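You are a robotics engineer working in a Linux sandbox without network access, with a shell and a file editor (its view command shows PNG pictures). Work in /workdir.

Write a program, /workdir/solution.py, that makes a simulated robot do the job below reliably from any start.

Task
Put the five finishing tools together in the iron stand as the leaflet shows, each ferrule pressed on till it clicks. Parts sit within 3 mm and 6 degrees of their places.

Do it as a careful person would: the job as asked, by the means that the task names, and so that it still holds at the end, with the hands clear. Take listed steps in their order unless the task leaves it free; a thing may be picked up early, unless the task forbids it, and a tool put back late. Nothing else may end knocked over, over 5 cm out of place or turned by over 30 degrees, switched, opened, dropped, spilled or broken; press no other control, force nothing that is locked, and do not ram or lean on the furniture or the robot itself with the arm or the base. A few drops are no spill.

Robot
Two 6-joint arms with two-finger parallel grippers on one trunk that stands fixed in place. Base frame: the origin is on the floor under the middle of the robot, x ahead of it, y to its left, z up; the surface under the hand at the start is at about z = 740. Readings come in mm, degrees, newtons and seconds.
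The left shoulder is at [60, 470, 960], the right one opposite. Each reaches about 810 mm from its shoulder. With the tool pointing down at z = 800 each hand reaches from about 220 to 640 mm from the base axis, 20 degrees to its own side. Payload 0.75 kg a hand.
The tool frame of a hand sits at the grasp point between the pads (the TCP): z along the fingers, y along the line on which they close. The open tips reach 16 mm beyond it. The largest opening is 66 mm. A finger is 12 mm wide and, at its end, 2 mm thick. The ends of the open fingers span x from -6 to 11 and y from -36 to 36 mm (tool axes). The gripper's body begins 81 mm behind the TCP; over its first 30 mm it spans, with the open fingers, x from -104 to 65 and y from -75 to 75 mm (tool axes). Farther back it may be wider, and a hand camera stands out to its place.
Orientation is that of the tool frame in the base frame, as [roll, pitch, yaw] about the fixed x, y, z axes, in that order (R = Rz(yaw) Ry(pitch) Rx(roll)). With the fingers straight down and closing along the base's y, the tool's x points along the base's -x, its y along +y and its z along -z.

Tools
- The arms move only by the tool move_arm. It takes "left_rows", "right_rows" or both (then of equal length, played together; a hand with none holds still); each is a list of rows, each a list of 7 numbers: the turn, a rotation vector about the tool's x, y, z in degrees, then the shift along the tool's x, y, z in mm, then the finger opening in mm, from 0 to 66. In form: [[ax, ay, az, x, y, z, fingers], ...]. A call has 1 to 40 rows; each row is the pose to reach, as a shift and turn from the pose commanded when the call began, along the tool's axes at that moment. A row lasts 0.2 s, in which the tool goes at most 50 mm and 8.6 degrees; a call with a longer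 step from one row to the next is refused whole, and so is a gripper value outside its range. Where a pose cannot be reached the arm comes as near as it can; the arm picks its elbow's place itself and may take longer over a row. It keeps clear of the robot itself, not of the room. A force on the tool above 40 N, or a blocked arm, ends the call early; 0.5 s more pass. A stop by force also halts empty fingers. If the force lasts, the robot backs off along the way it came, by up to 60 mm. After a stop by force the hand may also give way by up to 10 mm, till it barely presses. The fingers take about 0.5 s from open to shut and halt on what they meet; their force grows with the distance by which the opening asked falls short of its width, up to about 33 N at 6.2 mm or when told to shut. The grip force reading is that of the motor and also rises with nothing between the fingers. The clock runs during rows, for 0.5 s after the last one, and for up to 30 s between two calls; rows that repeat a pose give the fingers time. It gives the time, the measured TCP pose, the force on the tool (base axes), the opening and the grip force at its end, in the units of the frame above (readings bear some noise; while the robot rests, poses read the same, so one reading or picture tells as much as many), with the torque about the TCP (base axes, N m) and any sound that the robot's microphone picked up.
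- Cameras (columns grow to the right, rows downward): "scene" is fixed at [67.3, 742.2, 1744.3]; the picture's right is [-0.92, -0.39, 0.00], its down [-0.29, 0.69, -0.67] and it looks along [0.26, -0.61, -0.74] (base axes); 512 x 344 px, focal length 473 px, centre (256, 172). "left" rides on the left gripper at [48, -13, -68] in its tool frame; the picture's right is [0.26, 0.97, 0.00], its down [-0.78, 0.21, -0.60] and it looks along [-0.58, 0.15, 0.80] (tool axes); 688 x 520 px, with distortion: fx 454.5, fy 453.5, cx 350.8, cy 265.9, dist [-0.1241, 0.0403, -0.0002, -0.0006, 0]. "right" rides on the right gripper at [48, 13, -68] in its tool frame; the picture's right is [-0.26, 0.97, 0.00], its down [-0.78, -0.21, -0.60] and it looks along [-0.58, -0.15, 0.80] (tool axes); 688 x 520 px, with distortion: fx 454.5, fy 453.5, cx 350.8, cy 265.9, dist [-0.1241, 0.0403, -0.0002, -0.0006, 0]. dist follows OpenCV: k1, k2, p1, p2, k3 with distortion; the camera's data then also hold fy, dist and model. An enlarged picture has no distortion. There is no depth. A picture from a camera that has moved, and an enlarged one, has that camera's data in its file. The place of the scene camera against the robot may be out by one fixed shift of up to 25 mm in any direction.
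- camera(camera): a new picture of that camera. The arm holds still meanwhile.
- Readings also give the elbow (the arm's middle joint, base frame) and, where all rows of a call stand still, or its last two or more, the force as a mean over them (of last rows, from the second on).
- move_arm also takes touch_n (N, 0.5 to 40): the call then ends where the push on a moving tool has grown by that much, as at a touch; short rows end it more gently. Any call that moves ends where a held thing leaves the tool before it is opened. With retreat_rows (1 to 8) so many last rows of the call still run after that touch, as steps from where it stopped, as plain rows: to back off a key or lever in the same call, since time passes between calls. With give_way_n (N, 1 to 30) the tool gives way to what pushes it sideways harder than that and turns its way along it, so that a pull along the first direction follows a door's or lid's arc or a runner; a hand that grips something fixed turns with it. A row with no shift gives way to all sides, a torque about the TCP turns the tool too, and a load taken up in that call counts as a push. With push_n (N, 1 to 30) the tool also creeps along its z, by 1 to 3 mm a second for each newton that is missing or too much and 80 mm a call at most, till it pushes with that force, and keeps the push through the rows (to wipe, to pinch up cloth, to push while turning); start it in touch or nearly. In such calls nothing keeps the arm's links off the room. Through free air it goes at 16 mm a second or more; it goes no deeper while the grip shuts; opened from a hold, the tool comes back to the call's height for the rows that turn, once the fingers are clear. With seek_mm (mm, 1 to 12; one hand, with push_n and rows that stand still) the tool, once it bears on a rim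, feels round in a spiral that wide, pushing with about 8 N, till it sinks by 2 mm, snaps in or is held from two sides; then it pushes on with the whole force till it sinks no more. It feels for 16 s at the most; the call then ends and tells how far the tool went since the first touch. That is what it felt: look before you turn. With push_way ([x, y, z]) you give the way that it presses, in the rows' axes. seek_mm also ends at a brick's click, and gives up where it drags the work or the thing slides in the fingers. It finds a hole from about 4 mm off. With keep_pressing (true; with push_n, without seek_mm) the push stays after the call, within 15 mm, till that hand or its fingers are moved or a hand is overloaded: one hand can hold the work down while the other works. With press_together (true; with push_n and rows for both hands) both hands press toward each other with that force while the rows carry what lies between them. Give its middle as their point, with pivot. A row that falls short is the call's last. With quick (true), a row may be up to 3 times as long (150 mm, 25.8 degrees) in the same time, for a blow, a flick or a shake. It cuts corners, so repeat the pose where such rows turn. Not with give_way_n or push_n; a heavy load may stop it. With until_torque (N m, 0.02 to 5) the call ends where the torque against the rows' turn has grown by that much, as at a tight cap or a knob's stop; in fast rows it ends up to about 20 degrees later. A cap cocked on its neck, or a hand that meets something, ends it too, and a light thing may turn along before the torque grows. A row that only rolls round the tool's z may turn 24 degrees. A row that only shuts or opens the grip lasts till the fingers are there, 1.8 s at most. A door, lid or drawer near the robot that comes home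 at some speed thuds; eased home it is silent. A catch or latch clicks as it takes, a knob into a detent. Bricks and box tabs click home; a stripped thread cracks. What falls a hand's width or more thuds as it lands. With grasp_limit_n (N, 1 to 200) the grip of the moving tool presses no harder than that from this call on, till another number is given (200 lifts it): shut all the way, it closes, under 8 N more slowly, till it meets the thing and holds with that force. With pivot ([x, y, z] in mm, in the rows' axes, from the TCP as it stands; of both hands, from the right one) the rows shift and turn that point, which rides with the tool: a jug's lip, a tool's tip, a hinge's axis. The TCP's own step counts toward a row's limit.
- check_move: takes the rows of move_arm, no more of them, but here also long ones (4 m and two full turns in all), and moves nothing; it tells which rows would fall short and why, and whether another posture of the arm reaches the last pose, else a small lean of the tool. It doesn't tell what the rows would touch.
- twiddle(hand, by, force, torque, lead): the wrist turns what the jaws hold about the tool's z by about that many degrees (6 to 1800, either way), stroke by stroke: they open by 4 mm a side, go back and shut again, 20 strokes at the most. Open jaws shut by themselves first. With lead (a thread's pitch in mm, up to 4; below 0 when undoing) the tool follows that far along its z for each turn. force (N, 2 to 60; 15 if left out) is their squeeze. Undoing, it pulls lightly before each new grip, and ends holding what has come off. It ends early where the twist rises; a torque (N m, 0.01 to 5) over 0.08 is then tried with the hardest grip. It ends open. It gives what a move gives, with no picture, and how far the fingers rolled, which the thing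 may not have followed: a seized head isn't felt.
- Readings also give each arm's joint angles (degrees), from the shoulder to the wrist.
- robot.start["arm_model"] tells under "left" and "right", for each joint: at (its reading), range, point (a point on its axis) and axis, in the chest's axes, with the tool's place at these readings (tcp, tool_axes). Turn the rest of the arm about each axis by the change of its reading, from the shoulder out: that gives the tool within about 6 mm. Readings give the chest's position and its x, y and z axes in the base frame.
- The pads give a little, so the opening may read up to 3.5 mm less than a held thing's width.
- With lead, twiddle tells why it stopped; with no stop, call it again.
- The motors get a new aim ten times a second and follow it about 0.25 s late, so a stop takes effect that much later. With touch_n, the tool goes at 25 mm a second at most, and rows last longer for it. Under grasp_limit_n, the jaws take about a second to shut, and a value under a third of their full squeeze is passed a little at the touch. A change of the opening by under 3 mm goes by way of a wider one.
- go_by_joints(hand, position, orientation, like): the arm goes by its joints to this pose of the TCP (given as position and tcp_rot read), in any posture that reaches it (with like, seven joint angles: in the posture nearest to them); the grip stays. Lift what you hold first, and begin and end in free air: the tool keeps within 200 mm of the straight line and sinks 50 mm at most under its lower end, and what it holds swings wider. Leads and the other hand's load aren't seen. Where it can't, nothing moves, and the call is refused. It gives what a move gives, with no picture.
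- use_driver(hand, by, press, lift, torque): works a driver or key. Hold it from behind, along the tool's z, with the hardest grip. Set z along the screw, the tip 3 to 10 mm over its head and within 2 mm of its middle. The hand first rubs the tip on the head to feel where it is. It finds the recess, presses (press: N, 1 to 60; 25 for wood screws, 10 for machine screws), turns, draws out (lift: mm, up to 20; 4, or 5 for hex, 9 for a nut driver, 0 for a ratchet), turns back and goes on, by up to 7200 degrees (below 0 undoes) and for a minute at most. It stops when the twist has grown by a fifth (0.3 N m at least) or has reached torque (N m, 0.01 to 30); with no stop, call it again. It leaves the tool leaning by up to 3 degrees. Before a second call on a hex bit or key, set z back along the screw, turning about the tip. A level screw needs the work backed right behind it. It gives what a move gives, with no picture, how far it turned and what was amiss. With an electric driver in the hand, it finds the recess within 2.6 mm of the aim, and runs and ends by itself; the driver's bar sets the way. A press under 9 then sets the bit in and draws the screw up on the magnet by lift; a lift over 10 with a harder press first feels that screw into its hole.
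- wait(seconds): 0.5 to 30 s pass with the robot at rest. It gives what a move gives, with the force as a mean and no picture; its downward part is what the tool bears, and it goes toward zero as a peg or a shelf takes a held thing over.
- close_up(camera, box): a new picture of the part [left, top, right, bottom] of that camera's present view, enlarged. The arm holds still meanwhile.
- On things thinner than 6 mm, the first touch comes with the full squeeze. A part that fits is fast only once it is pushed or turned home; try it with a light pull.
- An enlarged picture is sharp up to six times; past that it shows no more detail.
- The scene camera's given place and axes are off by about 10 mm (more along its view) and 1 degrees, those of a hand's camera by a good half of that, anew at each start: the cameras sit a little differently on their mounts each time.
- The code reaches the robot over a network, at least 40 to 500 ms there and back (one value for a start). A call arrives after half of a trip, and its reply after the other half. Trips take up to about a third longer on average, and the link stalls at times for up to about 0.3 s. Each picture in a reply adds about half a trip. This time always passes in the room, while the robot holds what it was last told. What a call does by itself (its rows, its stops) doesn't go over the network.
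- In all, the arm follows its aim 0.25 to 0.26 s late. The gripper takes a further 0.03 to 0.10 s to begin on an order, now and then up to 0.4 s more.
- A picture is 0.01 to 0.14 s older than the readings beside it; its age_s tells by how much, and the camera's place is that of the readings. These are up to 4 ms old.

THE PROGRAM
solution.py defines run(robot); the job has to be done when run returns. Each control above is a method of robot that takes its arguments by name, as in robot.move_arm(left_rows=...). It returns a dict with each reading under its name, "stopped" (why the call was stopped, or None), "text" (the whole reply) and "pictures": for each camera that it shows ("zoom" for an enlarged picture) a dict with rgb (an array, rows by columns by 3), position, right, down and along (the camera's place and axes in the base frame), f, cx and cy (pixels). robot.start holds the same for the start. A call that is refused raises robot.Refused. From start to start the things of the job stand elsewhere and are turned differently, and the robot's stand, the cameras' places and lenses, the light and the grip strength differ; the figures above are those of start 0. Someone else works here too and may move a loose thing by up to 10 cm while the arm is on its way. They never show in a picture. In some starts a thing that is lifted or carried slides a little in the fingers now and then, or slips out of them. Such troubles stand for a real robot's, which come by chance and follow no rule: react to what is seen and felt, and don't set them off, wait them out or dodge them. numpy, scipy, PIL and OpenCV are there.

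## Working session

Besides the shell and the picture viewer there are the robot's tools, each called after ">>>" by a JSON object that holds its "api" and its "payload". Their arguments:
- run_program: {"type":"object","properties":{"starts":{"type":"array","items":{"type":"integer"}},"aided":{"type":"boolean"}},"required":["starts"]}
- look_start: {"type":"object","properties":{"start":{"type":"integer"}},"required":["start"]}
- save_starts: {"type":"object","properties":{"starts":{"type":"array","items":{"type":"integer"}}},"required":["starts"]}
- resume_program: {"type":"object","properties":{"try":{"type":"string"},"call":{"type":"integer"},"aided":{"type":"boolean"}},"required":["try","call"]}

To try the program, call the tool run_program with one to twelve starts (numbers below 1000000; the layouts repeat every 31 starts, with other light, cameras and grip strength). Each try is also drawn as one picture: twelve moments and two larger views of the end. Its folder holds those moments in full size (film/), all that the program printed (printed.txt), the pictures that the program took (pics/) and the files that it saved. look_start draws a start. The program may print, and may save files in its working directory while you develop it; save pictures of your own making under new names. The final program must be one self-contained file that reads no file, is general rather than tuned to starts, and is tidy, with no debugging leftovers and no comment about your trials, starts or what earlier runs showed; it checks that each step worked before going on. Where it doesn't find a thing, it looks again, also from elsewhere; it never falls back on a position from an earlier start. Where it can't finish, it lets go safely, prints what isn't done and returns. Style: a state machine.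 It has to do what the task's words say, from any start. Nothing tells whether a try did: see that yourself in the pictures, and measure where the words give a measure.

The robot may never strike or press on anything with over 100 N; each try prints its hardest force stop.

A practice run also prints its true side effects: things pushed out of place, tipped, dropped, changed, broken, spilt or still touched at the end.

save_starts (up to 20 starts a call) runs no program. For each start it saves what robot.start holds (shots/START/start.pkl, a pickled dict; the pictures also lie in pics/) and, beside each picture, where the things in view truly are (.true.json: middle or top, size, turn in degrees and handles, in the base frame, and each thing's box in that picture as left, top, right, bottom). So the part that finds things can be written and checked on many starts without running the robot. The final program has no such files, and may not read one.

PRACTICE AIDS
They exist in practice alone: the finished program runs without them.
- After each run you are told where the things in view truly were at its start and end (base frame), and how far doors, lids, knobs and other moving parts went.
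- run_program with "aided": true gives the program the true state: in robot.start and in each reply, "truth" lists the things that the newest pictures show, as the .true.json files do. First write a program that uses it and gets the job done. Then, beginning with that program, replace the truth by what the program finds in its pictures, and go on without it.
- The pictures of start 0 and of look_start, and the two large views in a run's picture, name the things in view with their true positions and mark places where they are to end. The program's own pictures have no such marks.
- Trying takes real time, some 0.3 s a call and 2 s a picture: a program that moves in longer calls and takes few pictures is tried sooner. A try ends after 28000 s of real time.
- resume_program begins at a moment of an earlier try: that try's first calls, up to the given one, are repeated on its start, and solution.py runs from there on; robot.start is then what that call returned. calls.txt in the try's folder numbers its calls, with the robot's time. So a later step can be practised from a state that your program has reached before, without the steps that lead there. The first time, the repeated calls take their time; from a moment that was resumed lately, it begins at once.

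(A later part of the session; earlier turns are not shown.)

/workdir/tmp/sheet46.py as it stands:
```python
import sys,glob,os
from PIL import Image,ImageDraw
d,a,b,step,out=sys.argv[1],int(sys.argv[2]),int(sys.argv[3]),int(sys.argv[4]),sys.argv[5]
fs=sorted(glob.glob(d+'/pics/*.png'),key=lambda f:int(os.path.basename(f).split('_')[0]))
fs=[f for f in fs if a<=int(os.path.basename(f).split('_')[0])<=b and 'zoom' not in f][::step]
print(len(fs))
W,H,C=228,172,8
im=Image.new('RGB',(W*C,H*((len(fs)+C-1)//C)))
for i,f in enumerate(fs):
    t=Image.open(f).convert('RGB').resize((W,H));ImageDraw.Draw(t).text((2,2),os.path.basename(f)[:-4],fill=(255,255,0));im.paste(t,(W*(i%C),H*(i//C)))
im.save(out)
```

View /workdir/tmp/s214.png

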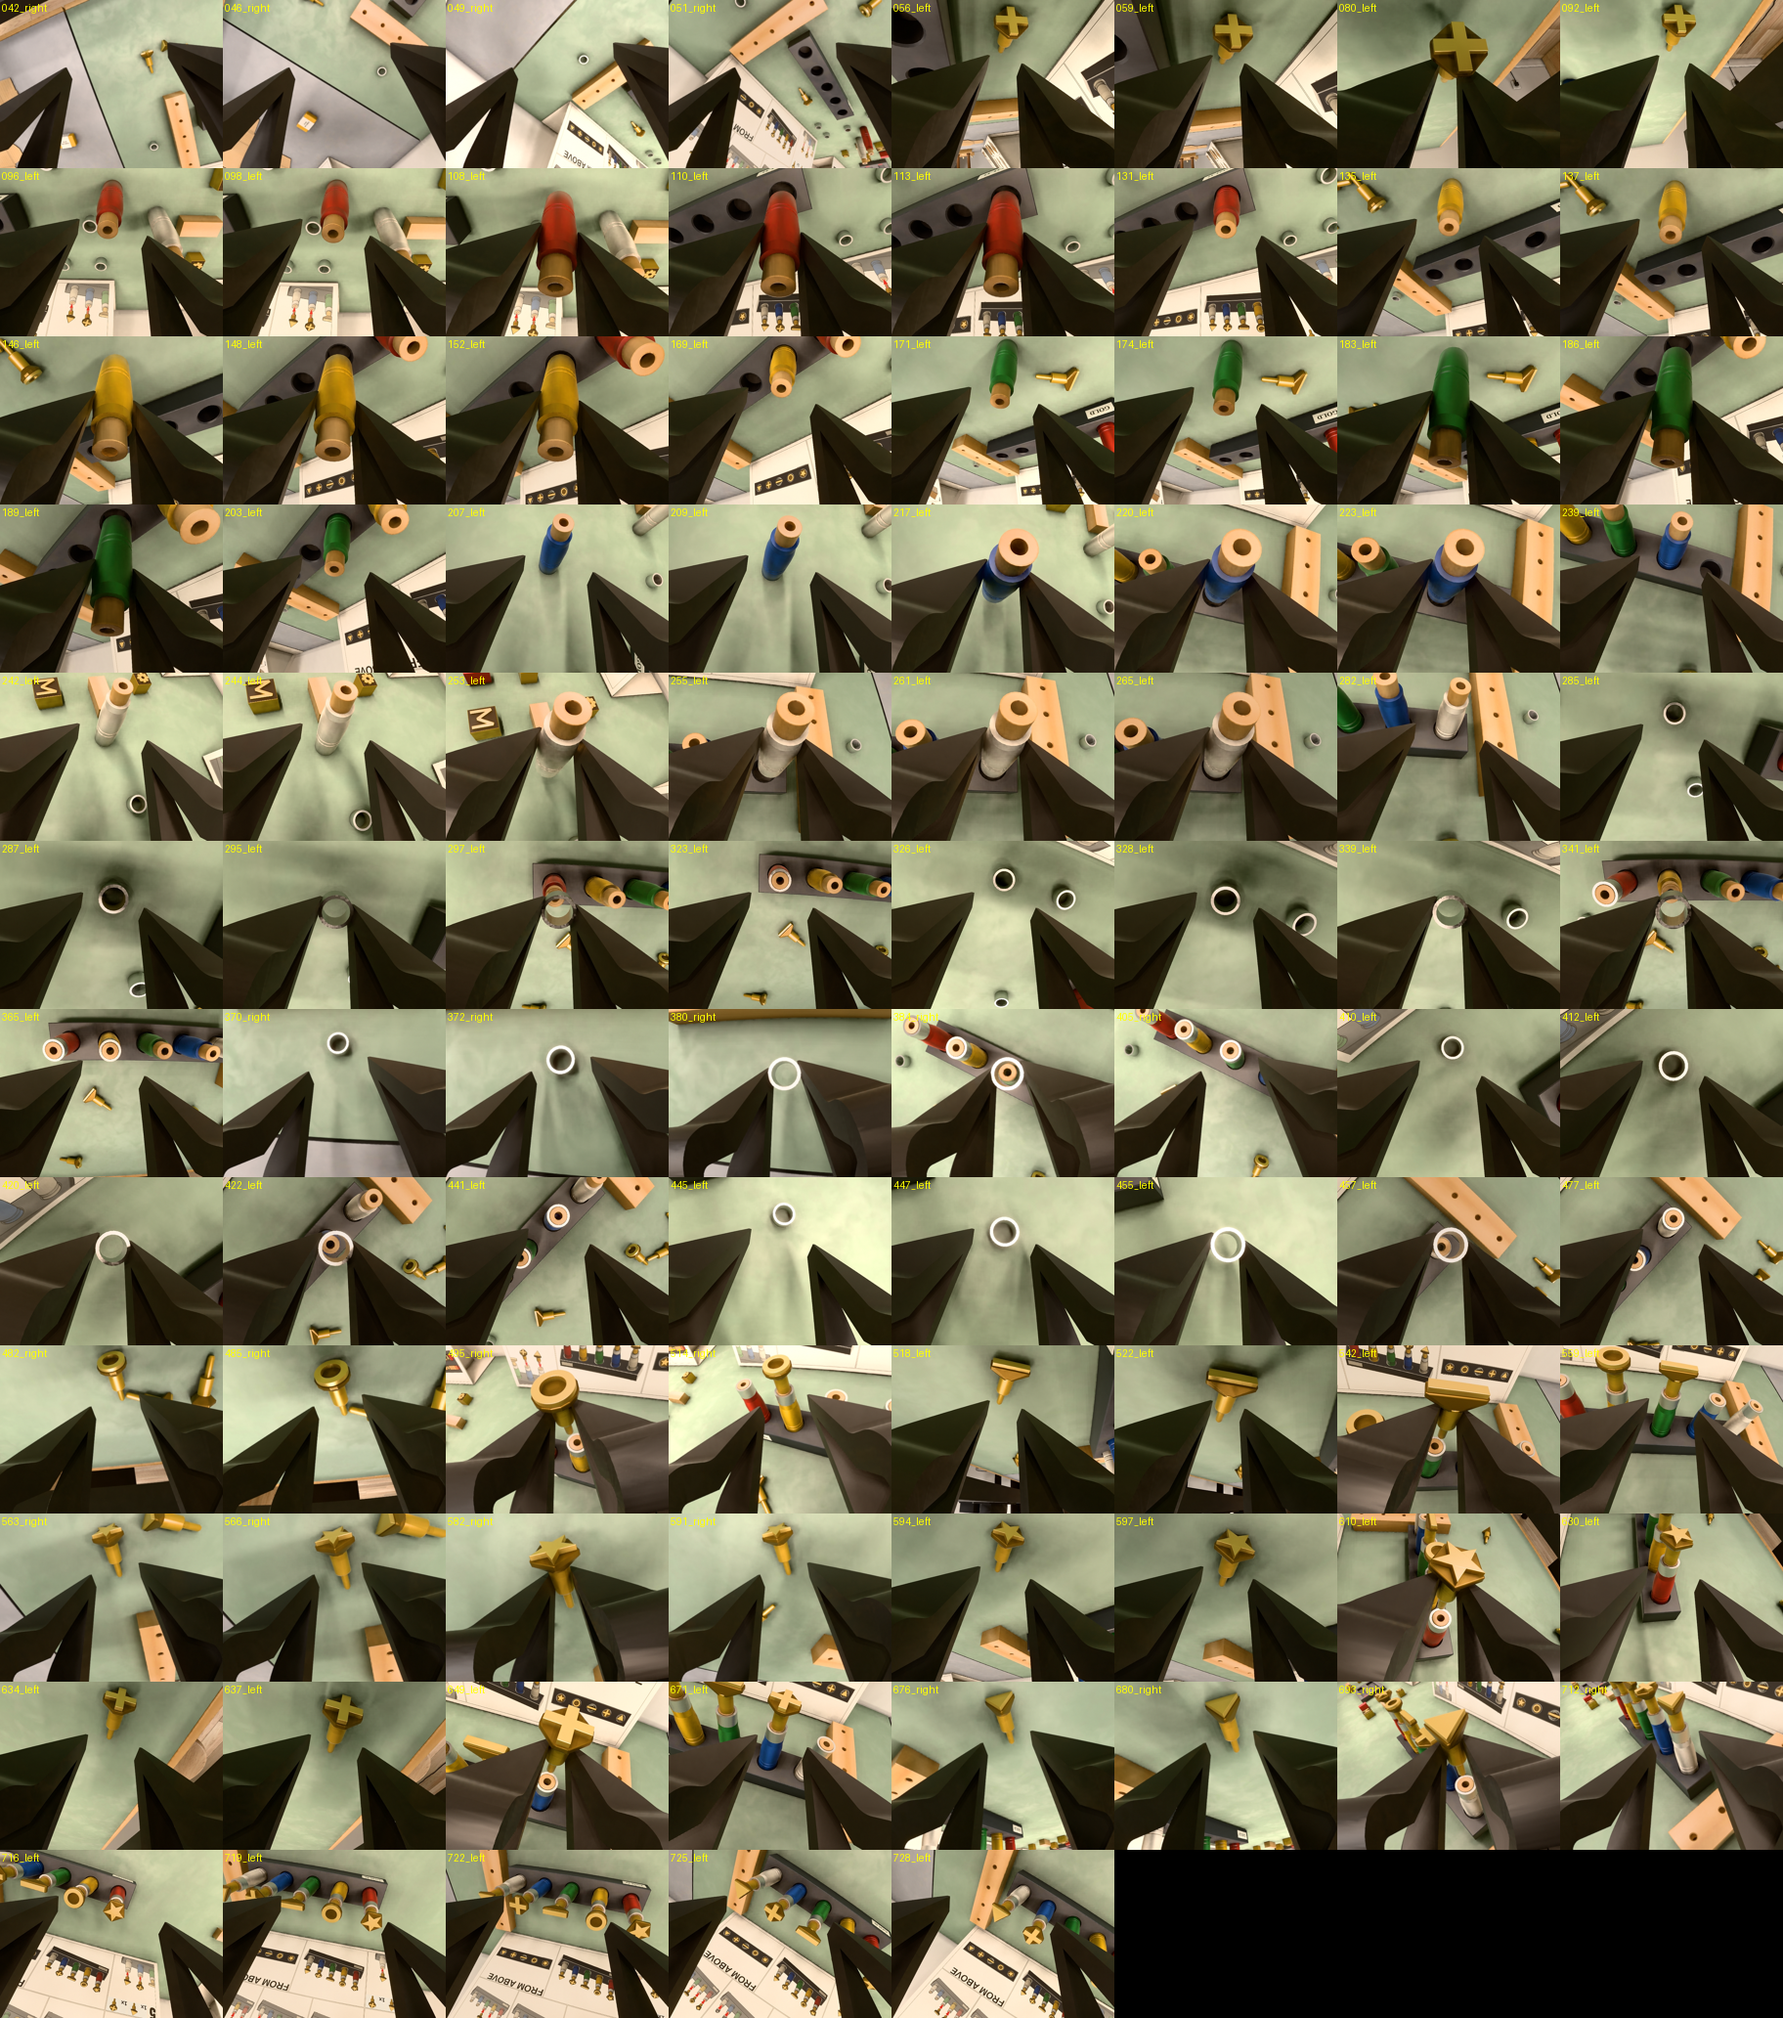

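View /workdir/tmp/s216.png

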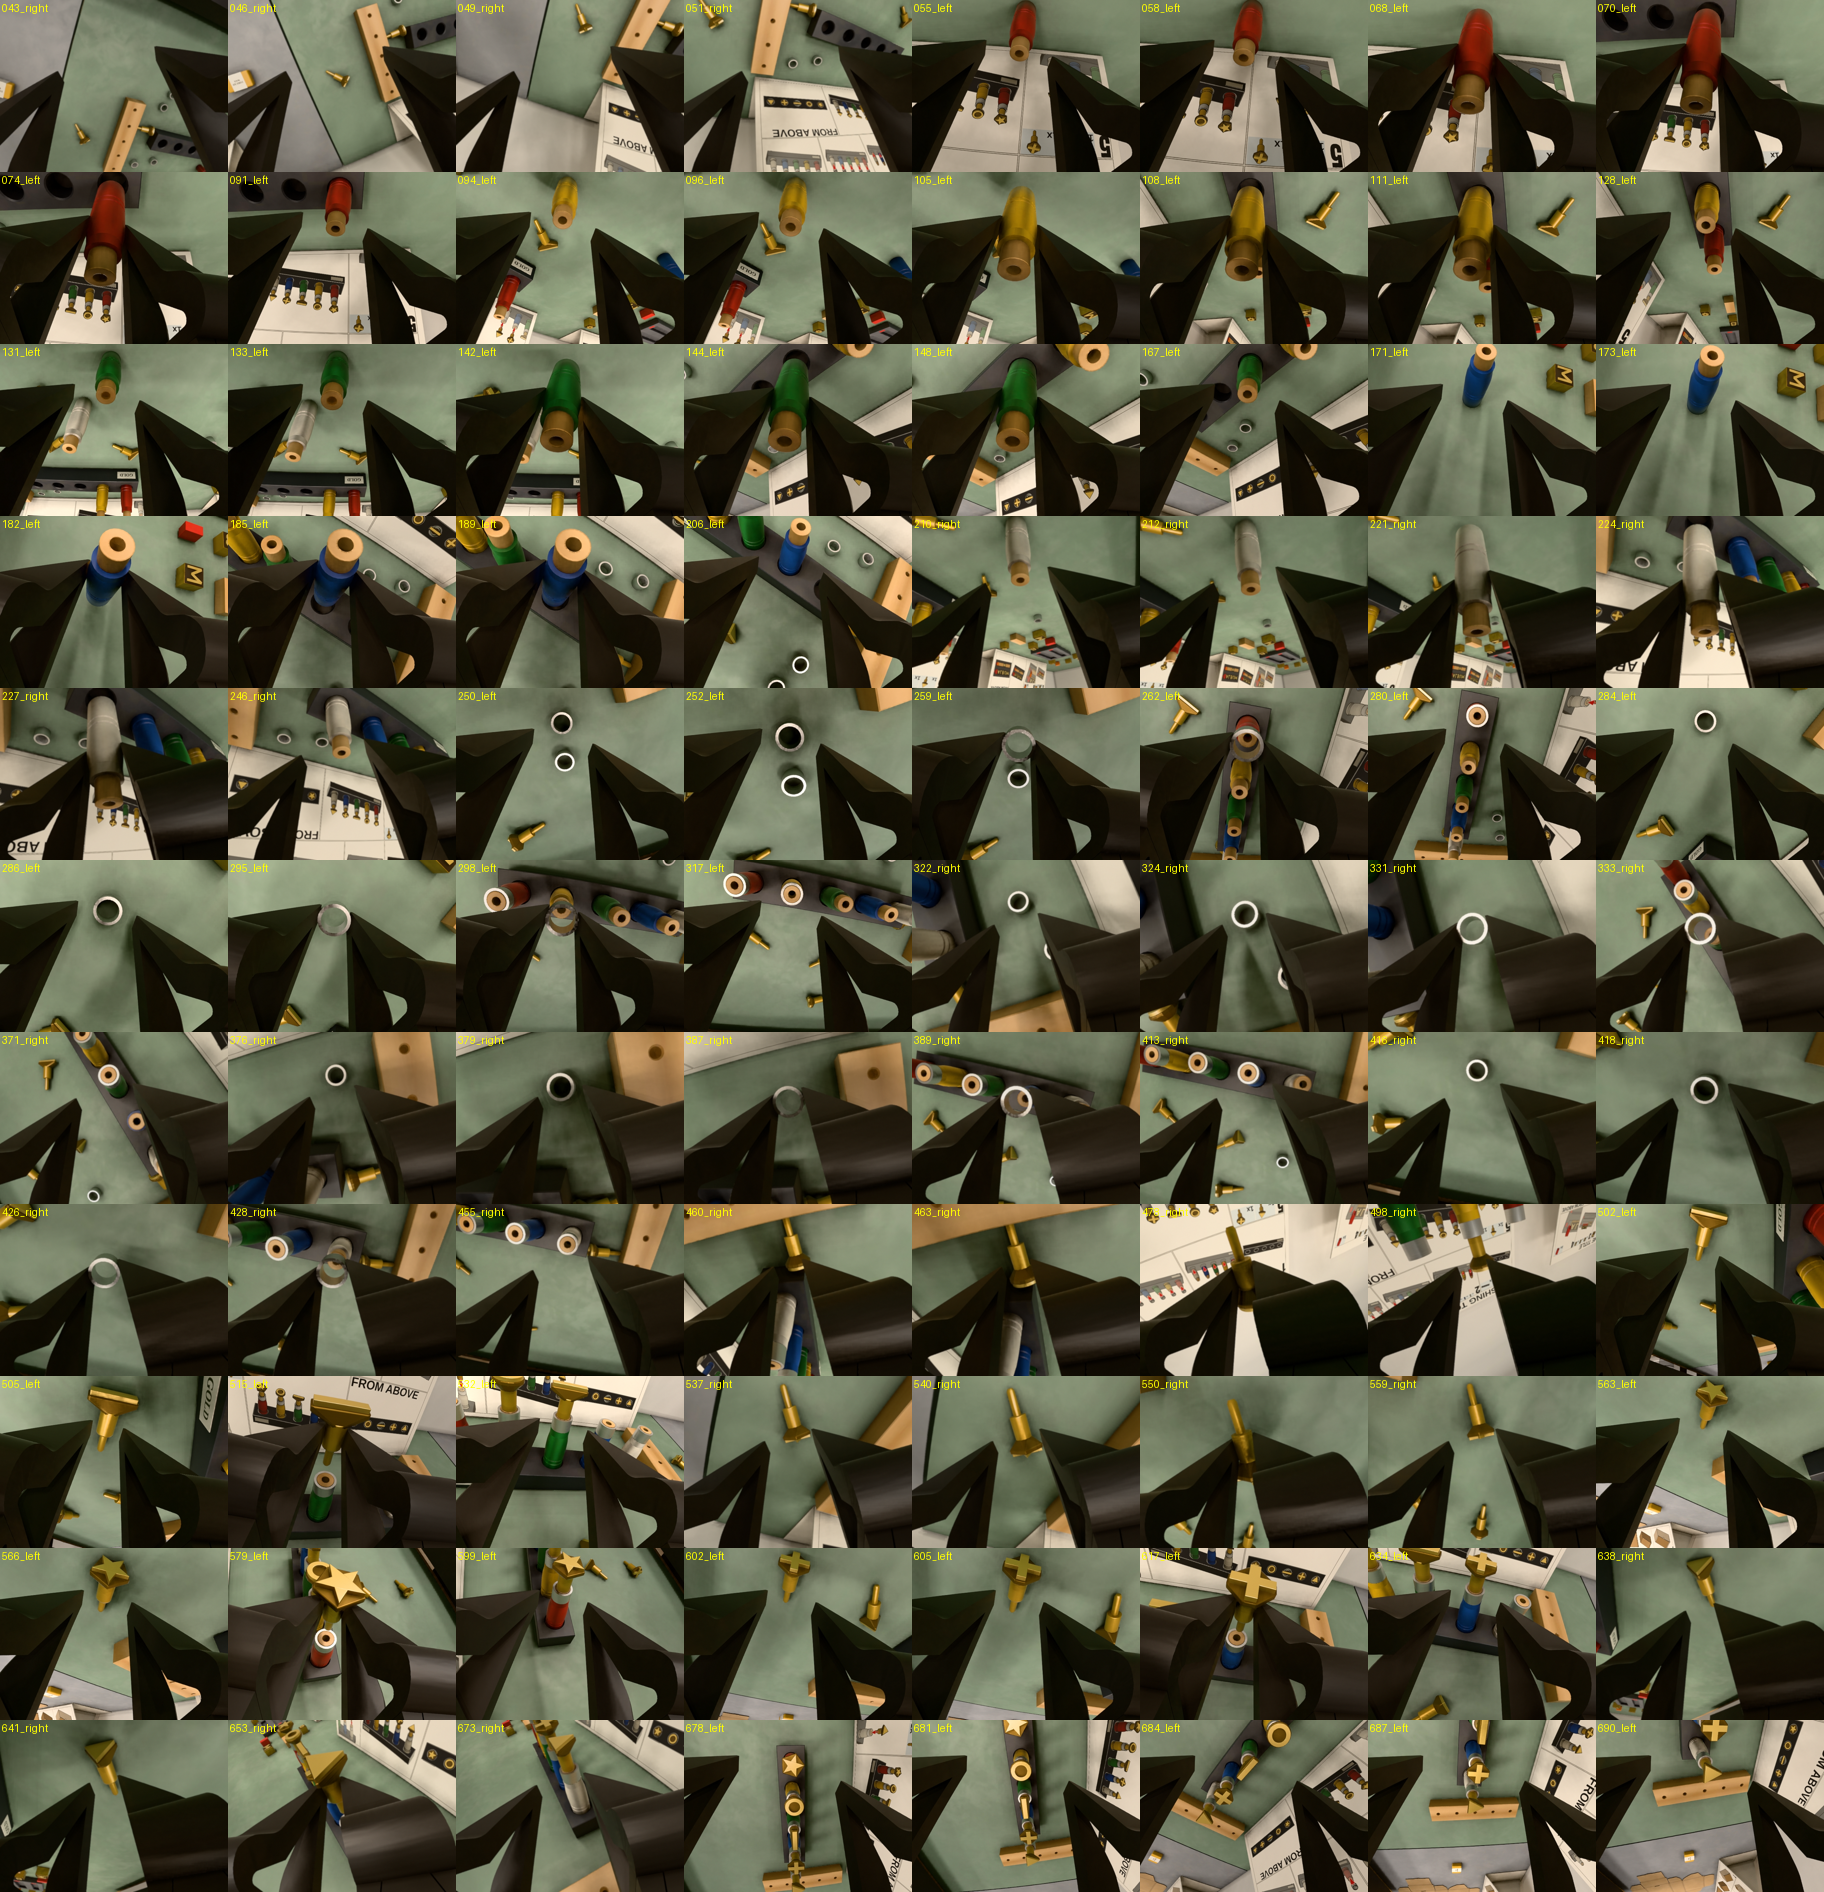

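View /workdir/tmp/s217.png

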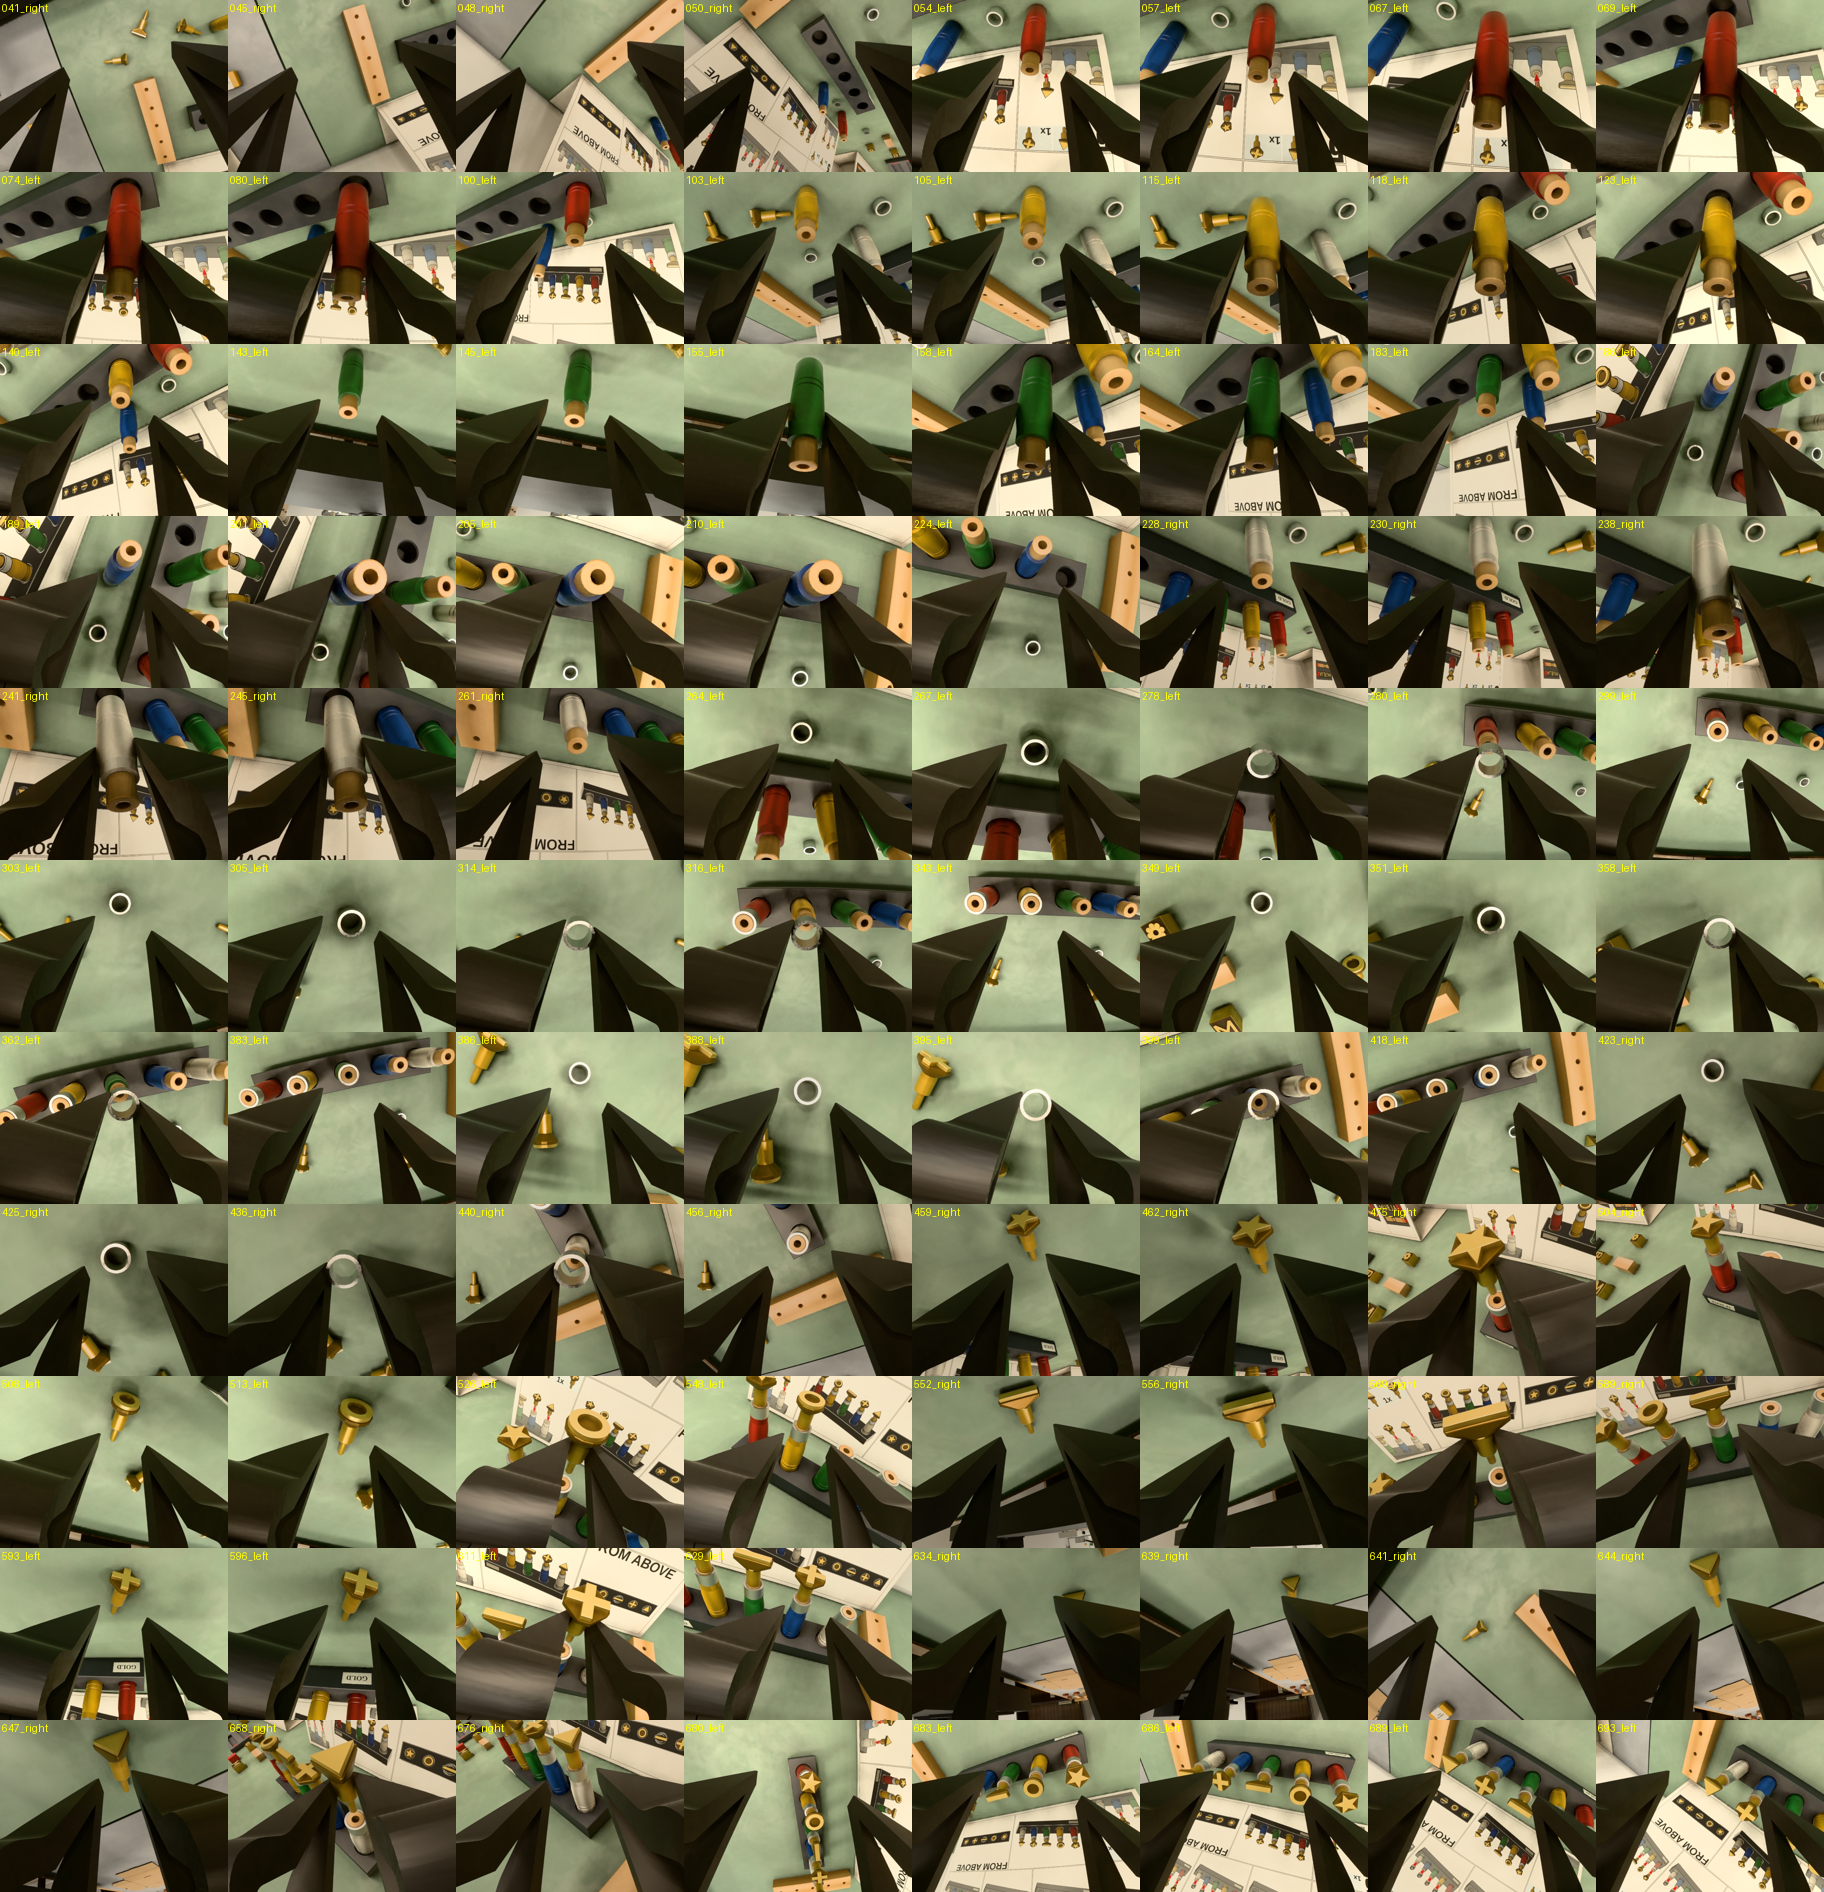

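View /workdir/tmp/s219.png

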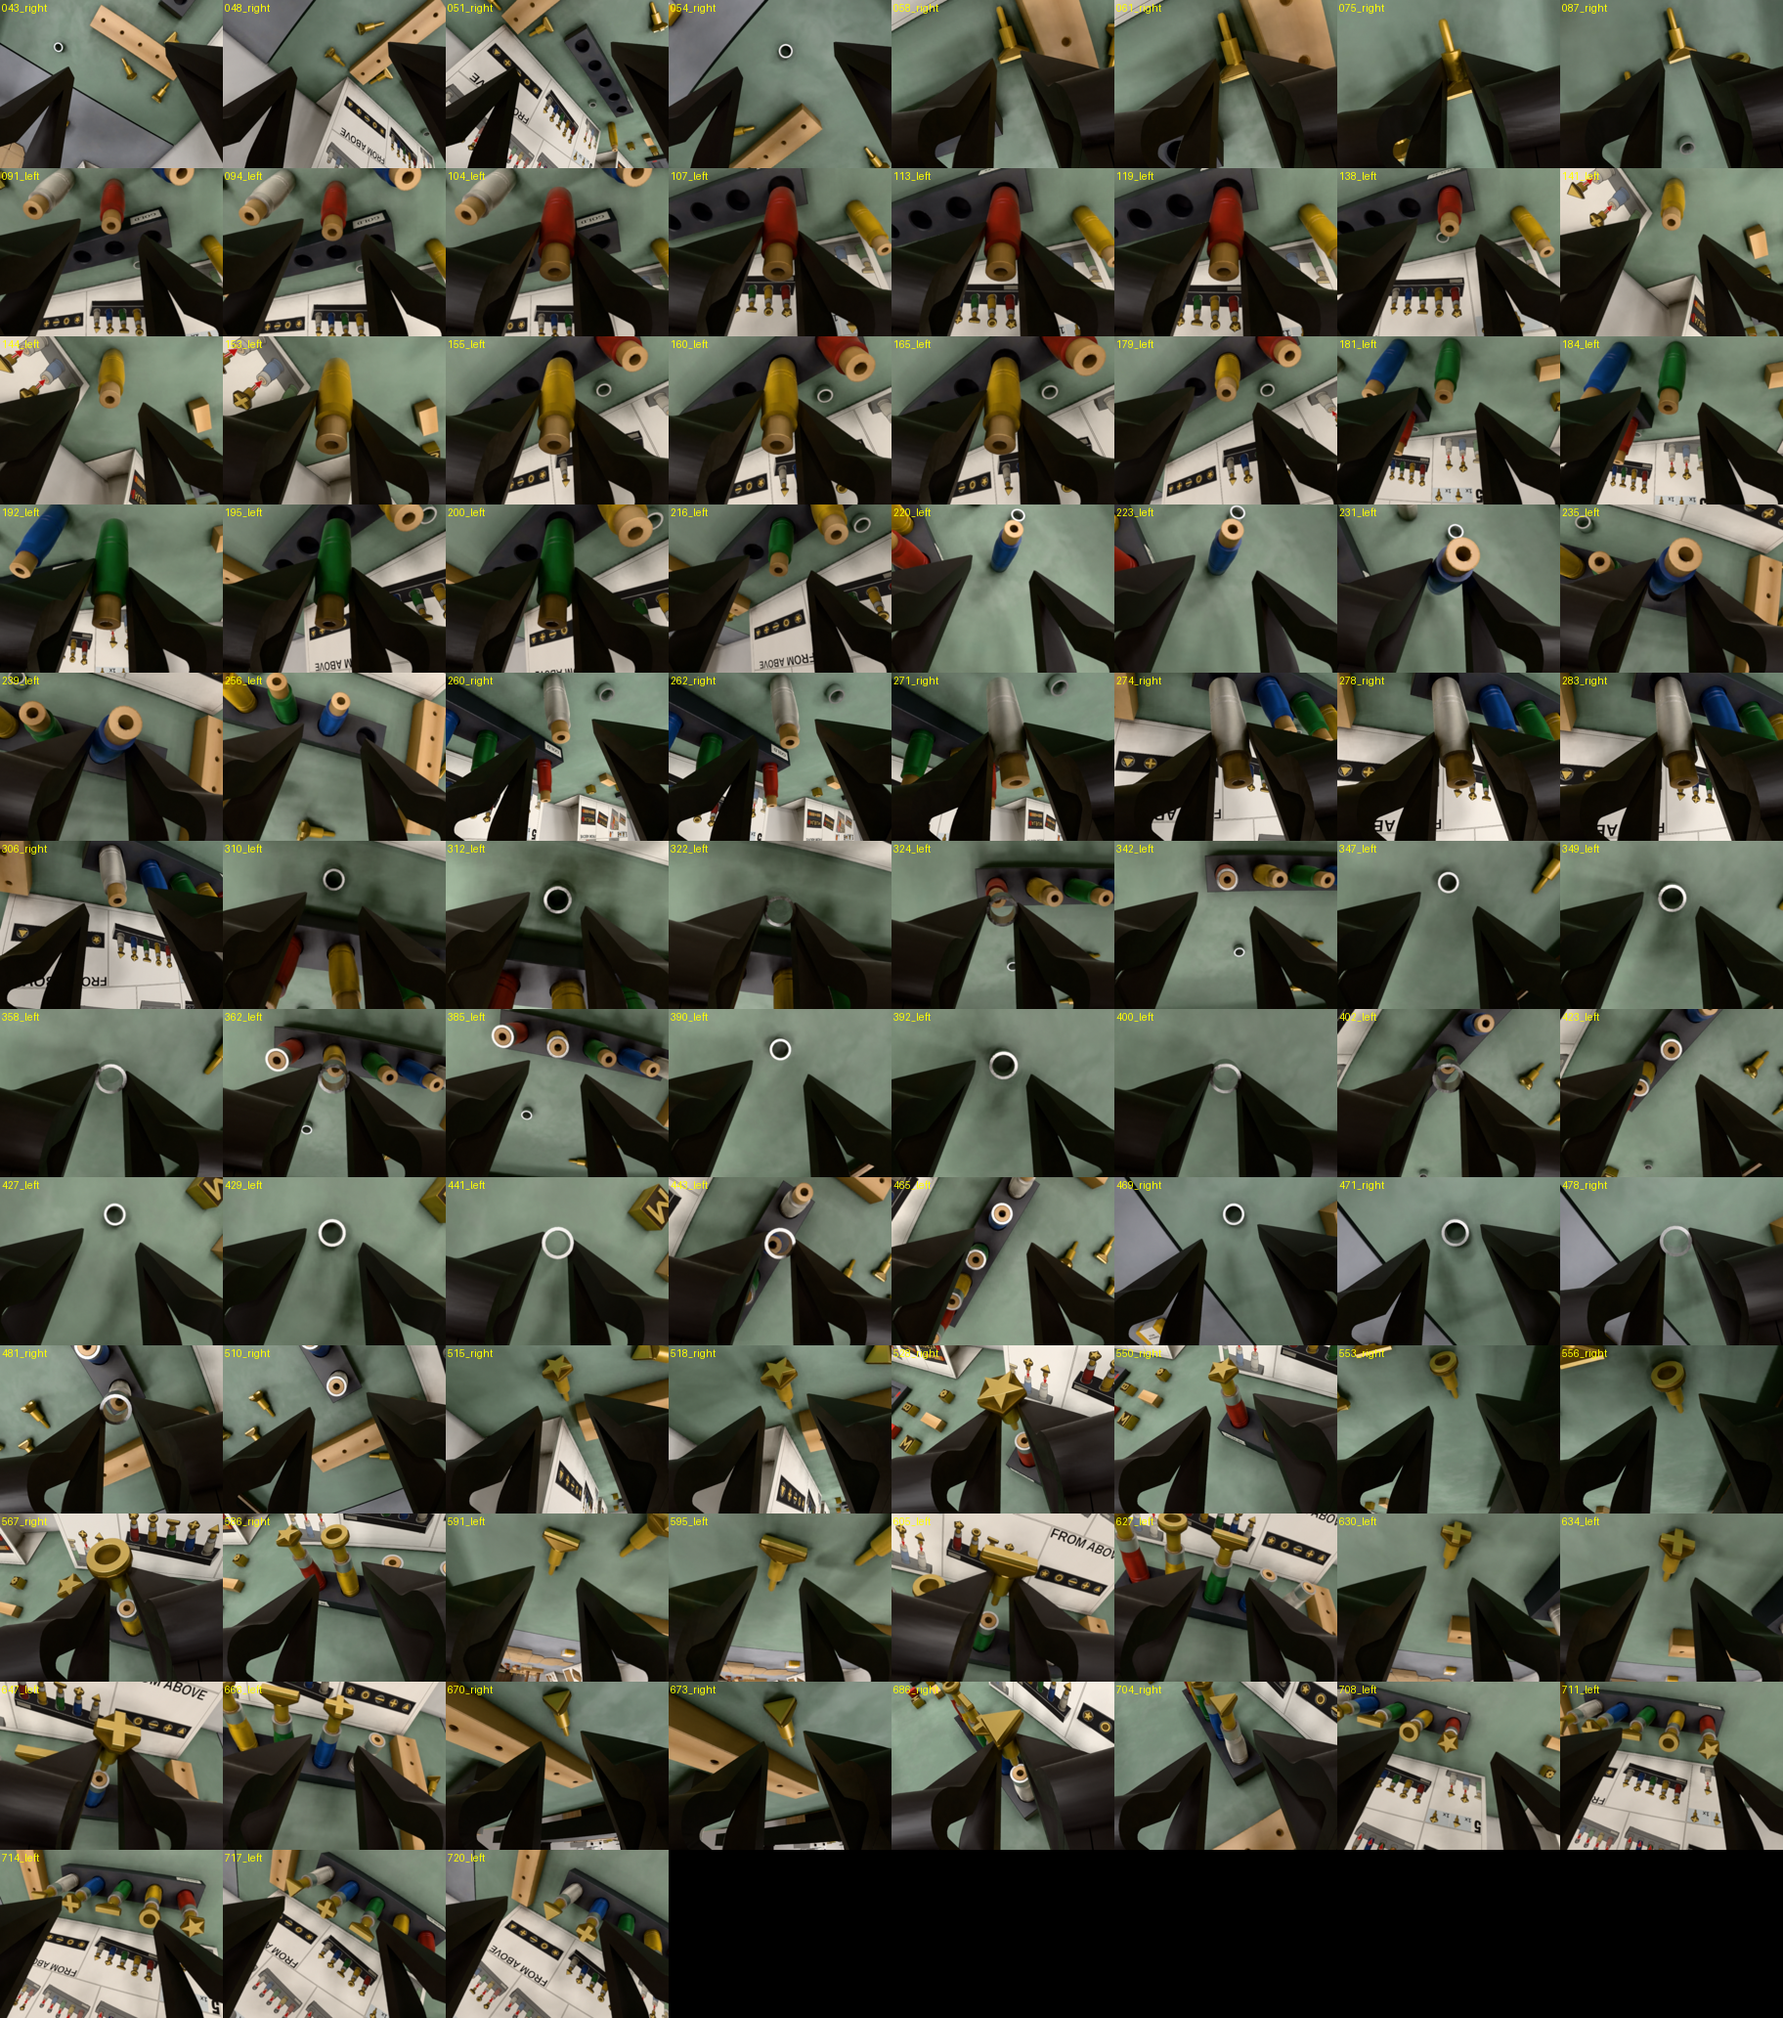

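View /workdir/tmp/s220.png

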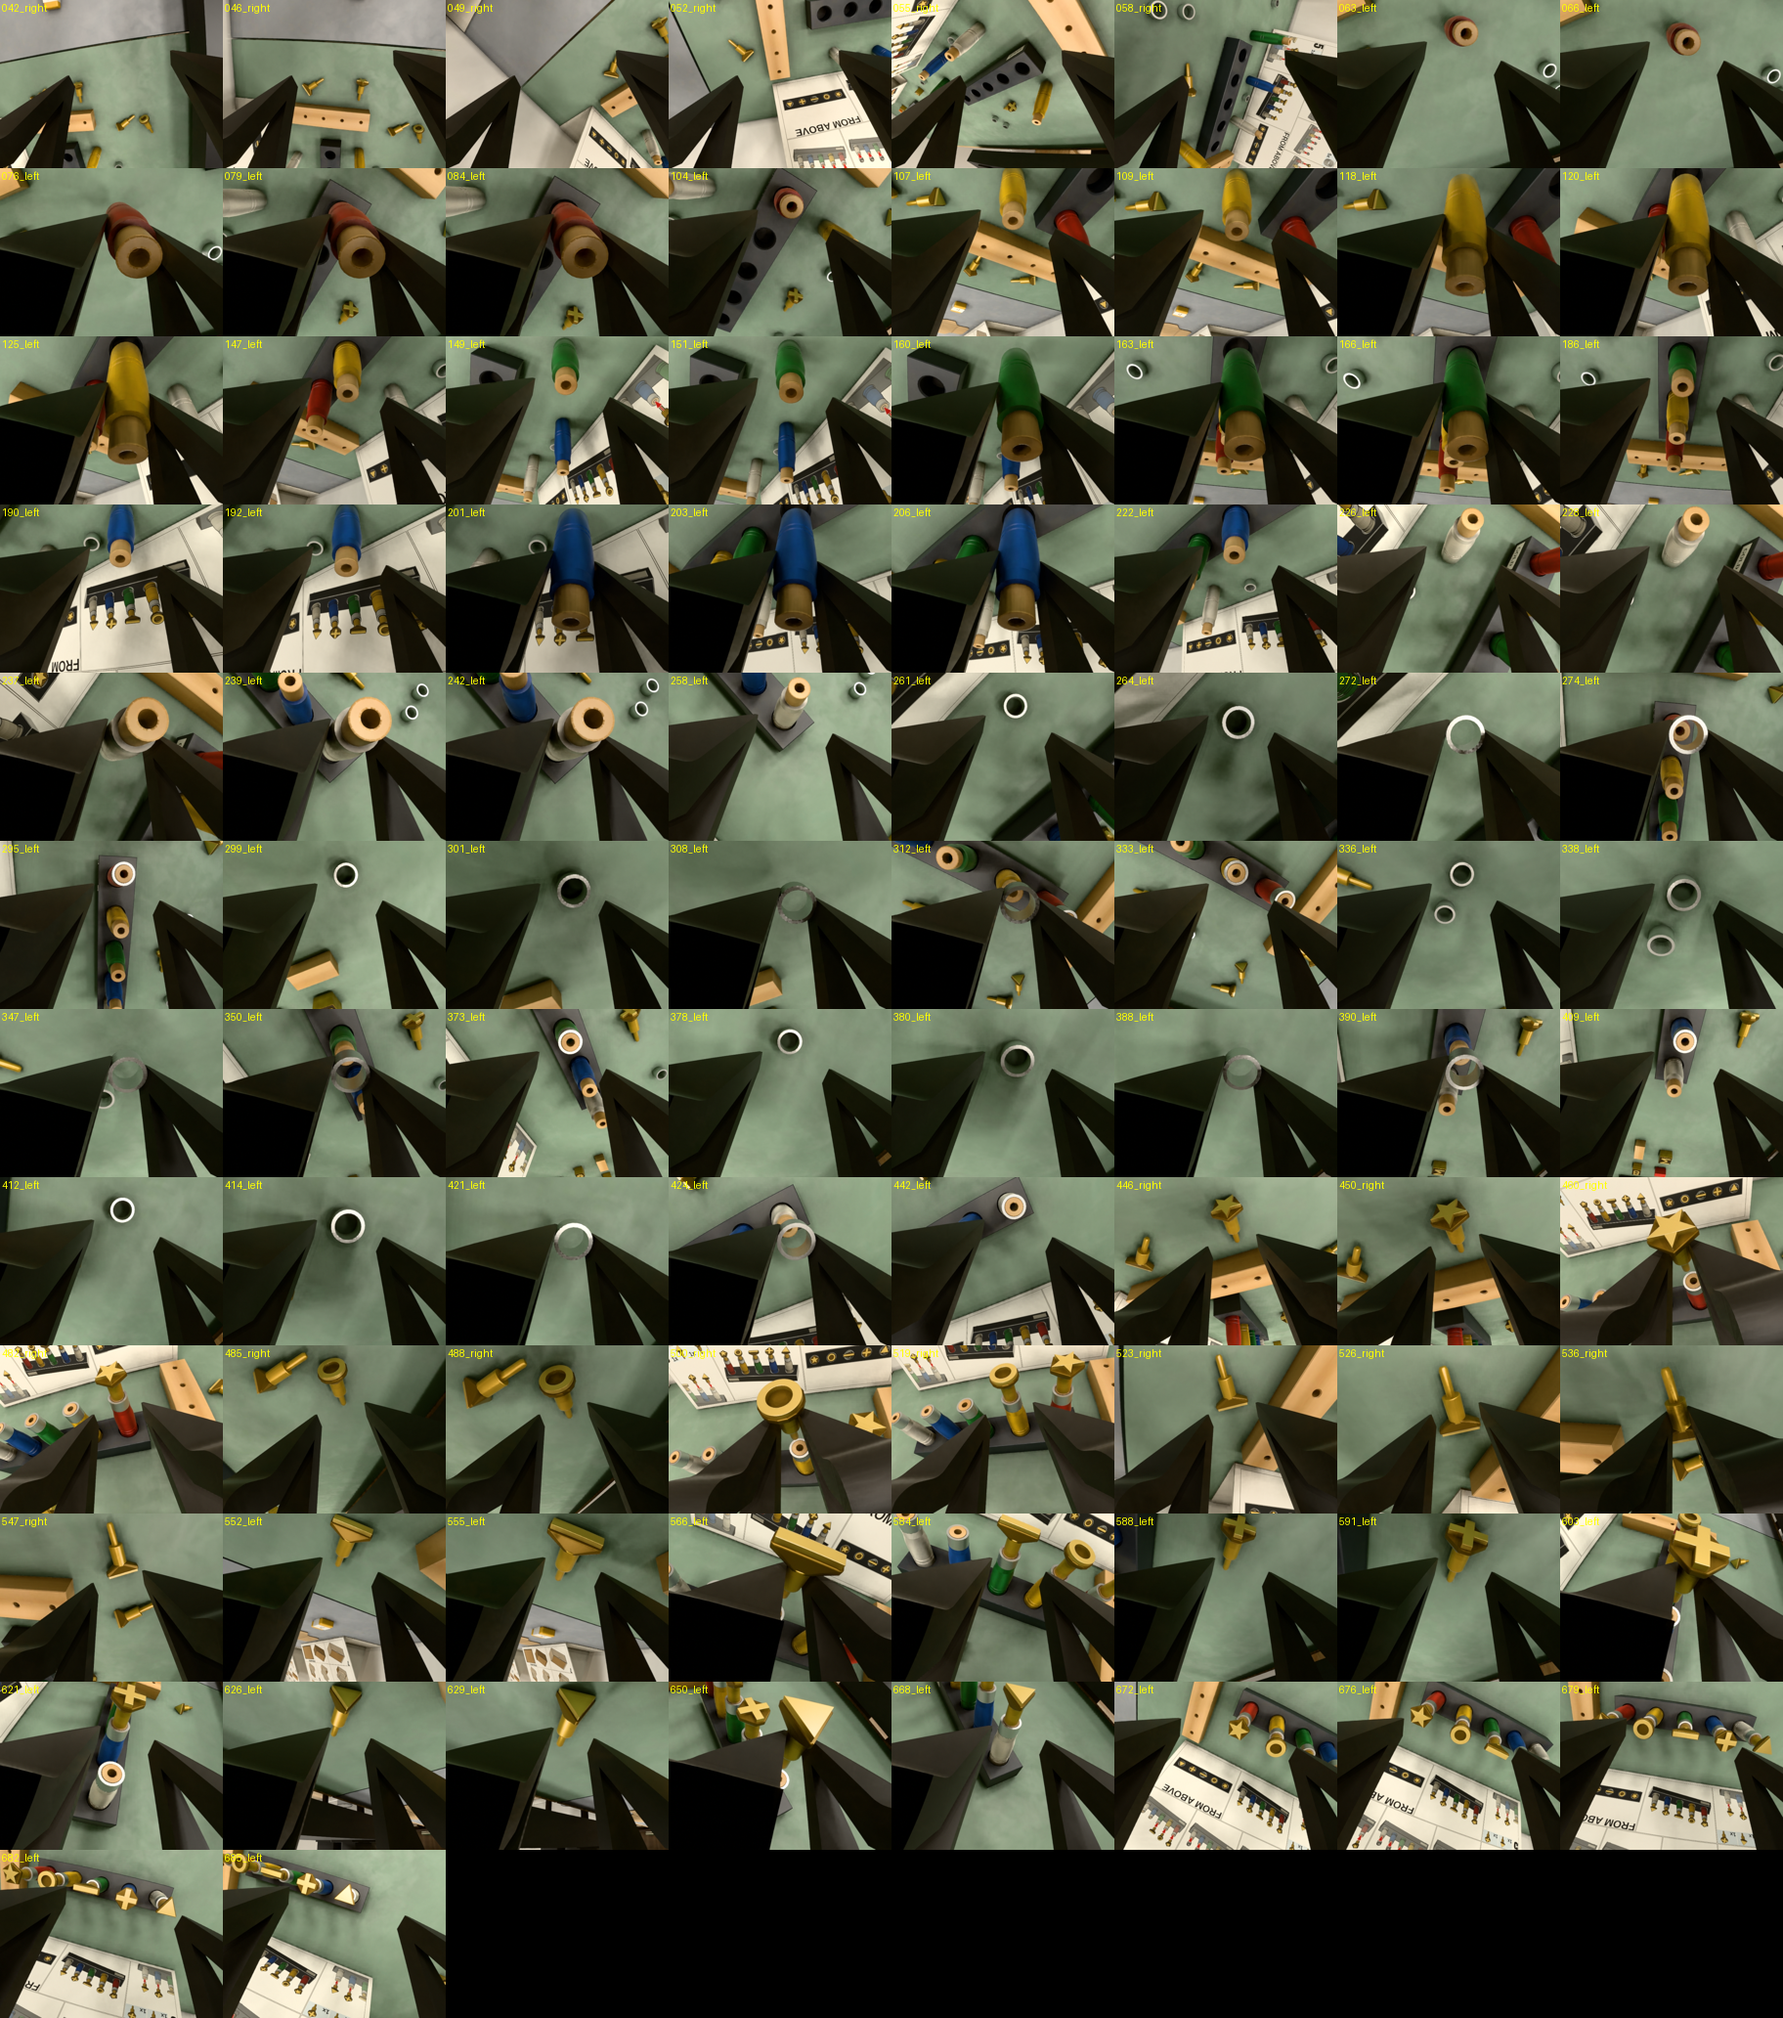

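```bash
cd /workdir; python tmp/sheet46.py runs/046_start218 480 1300 1 tmp/s218b.png; python tmp/sheet46.py runs/046_start215 40 480 1 tmp/s215a.png
```

```text
92
66
```

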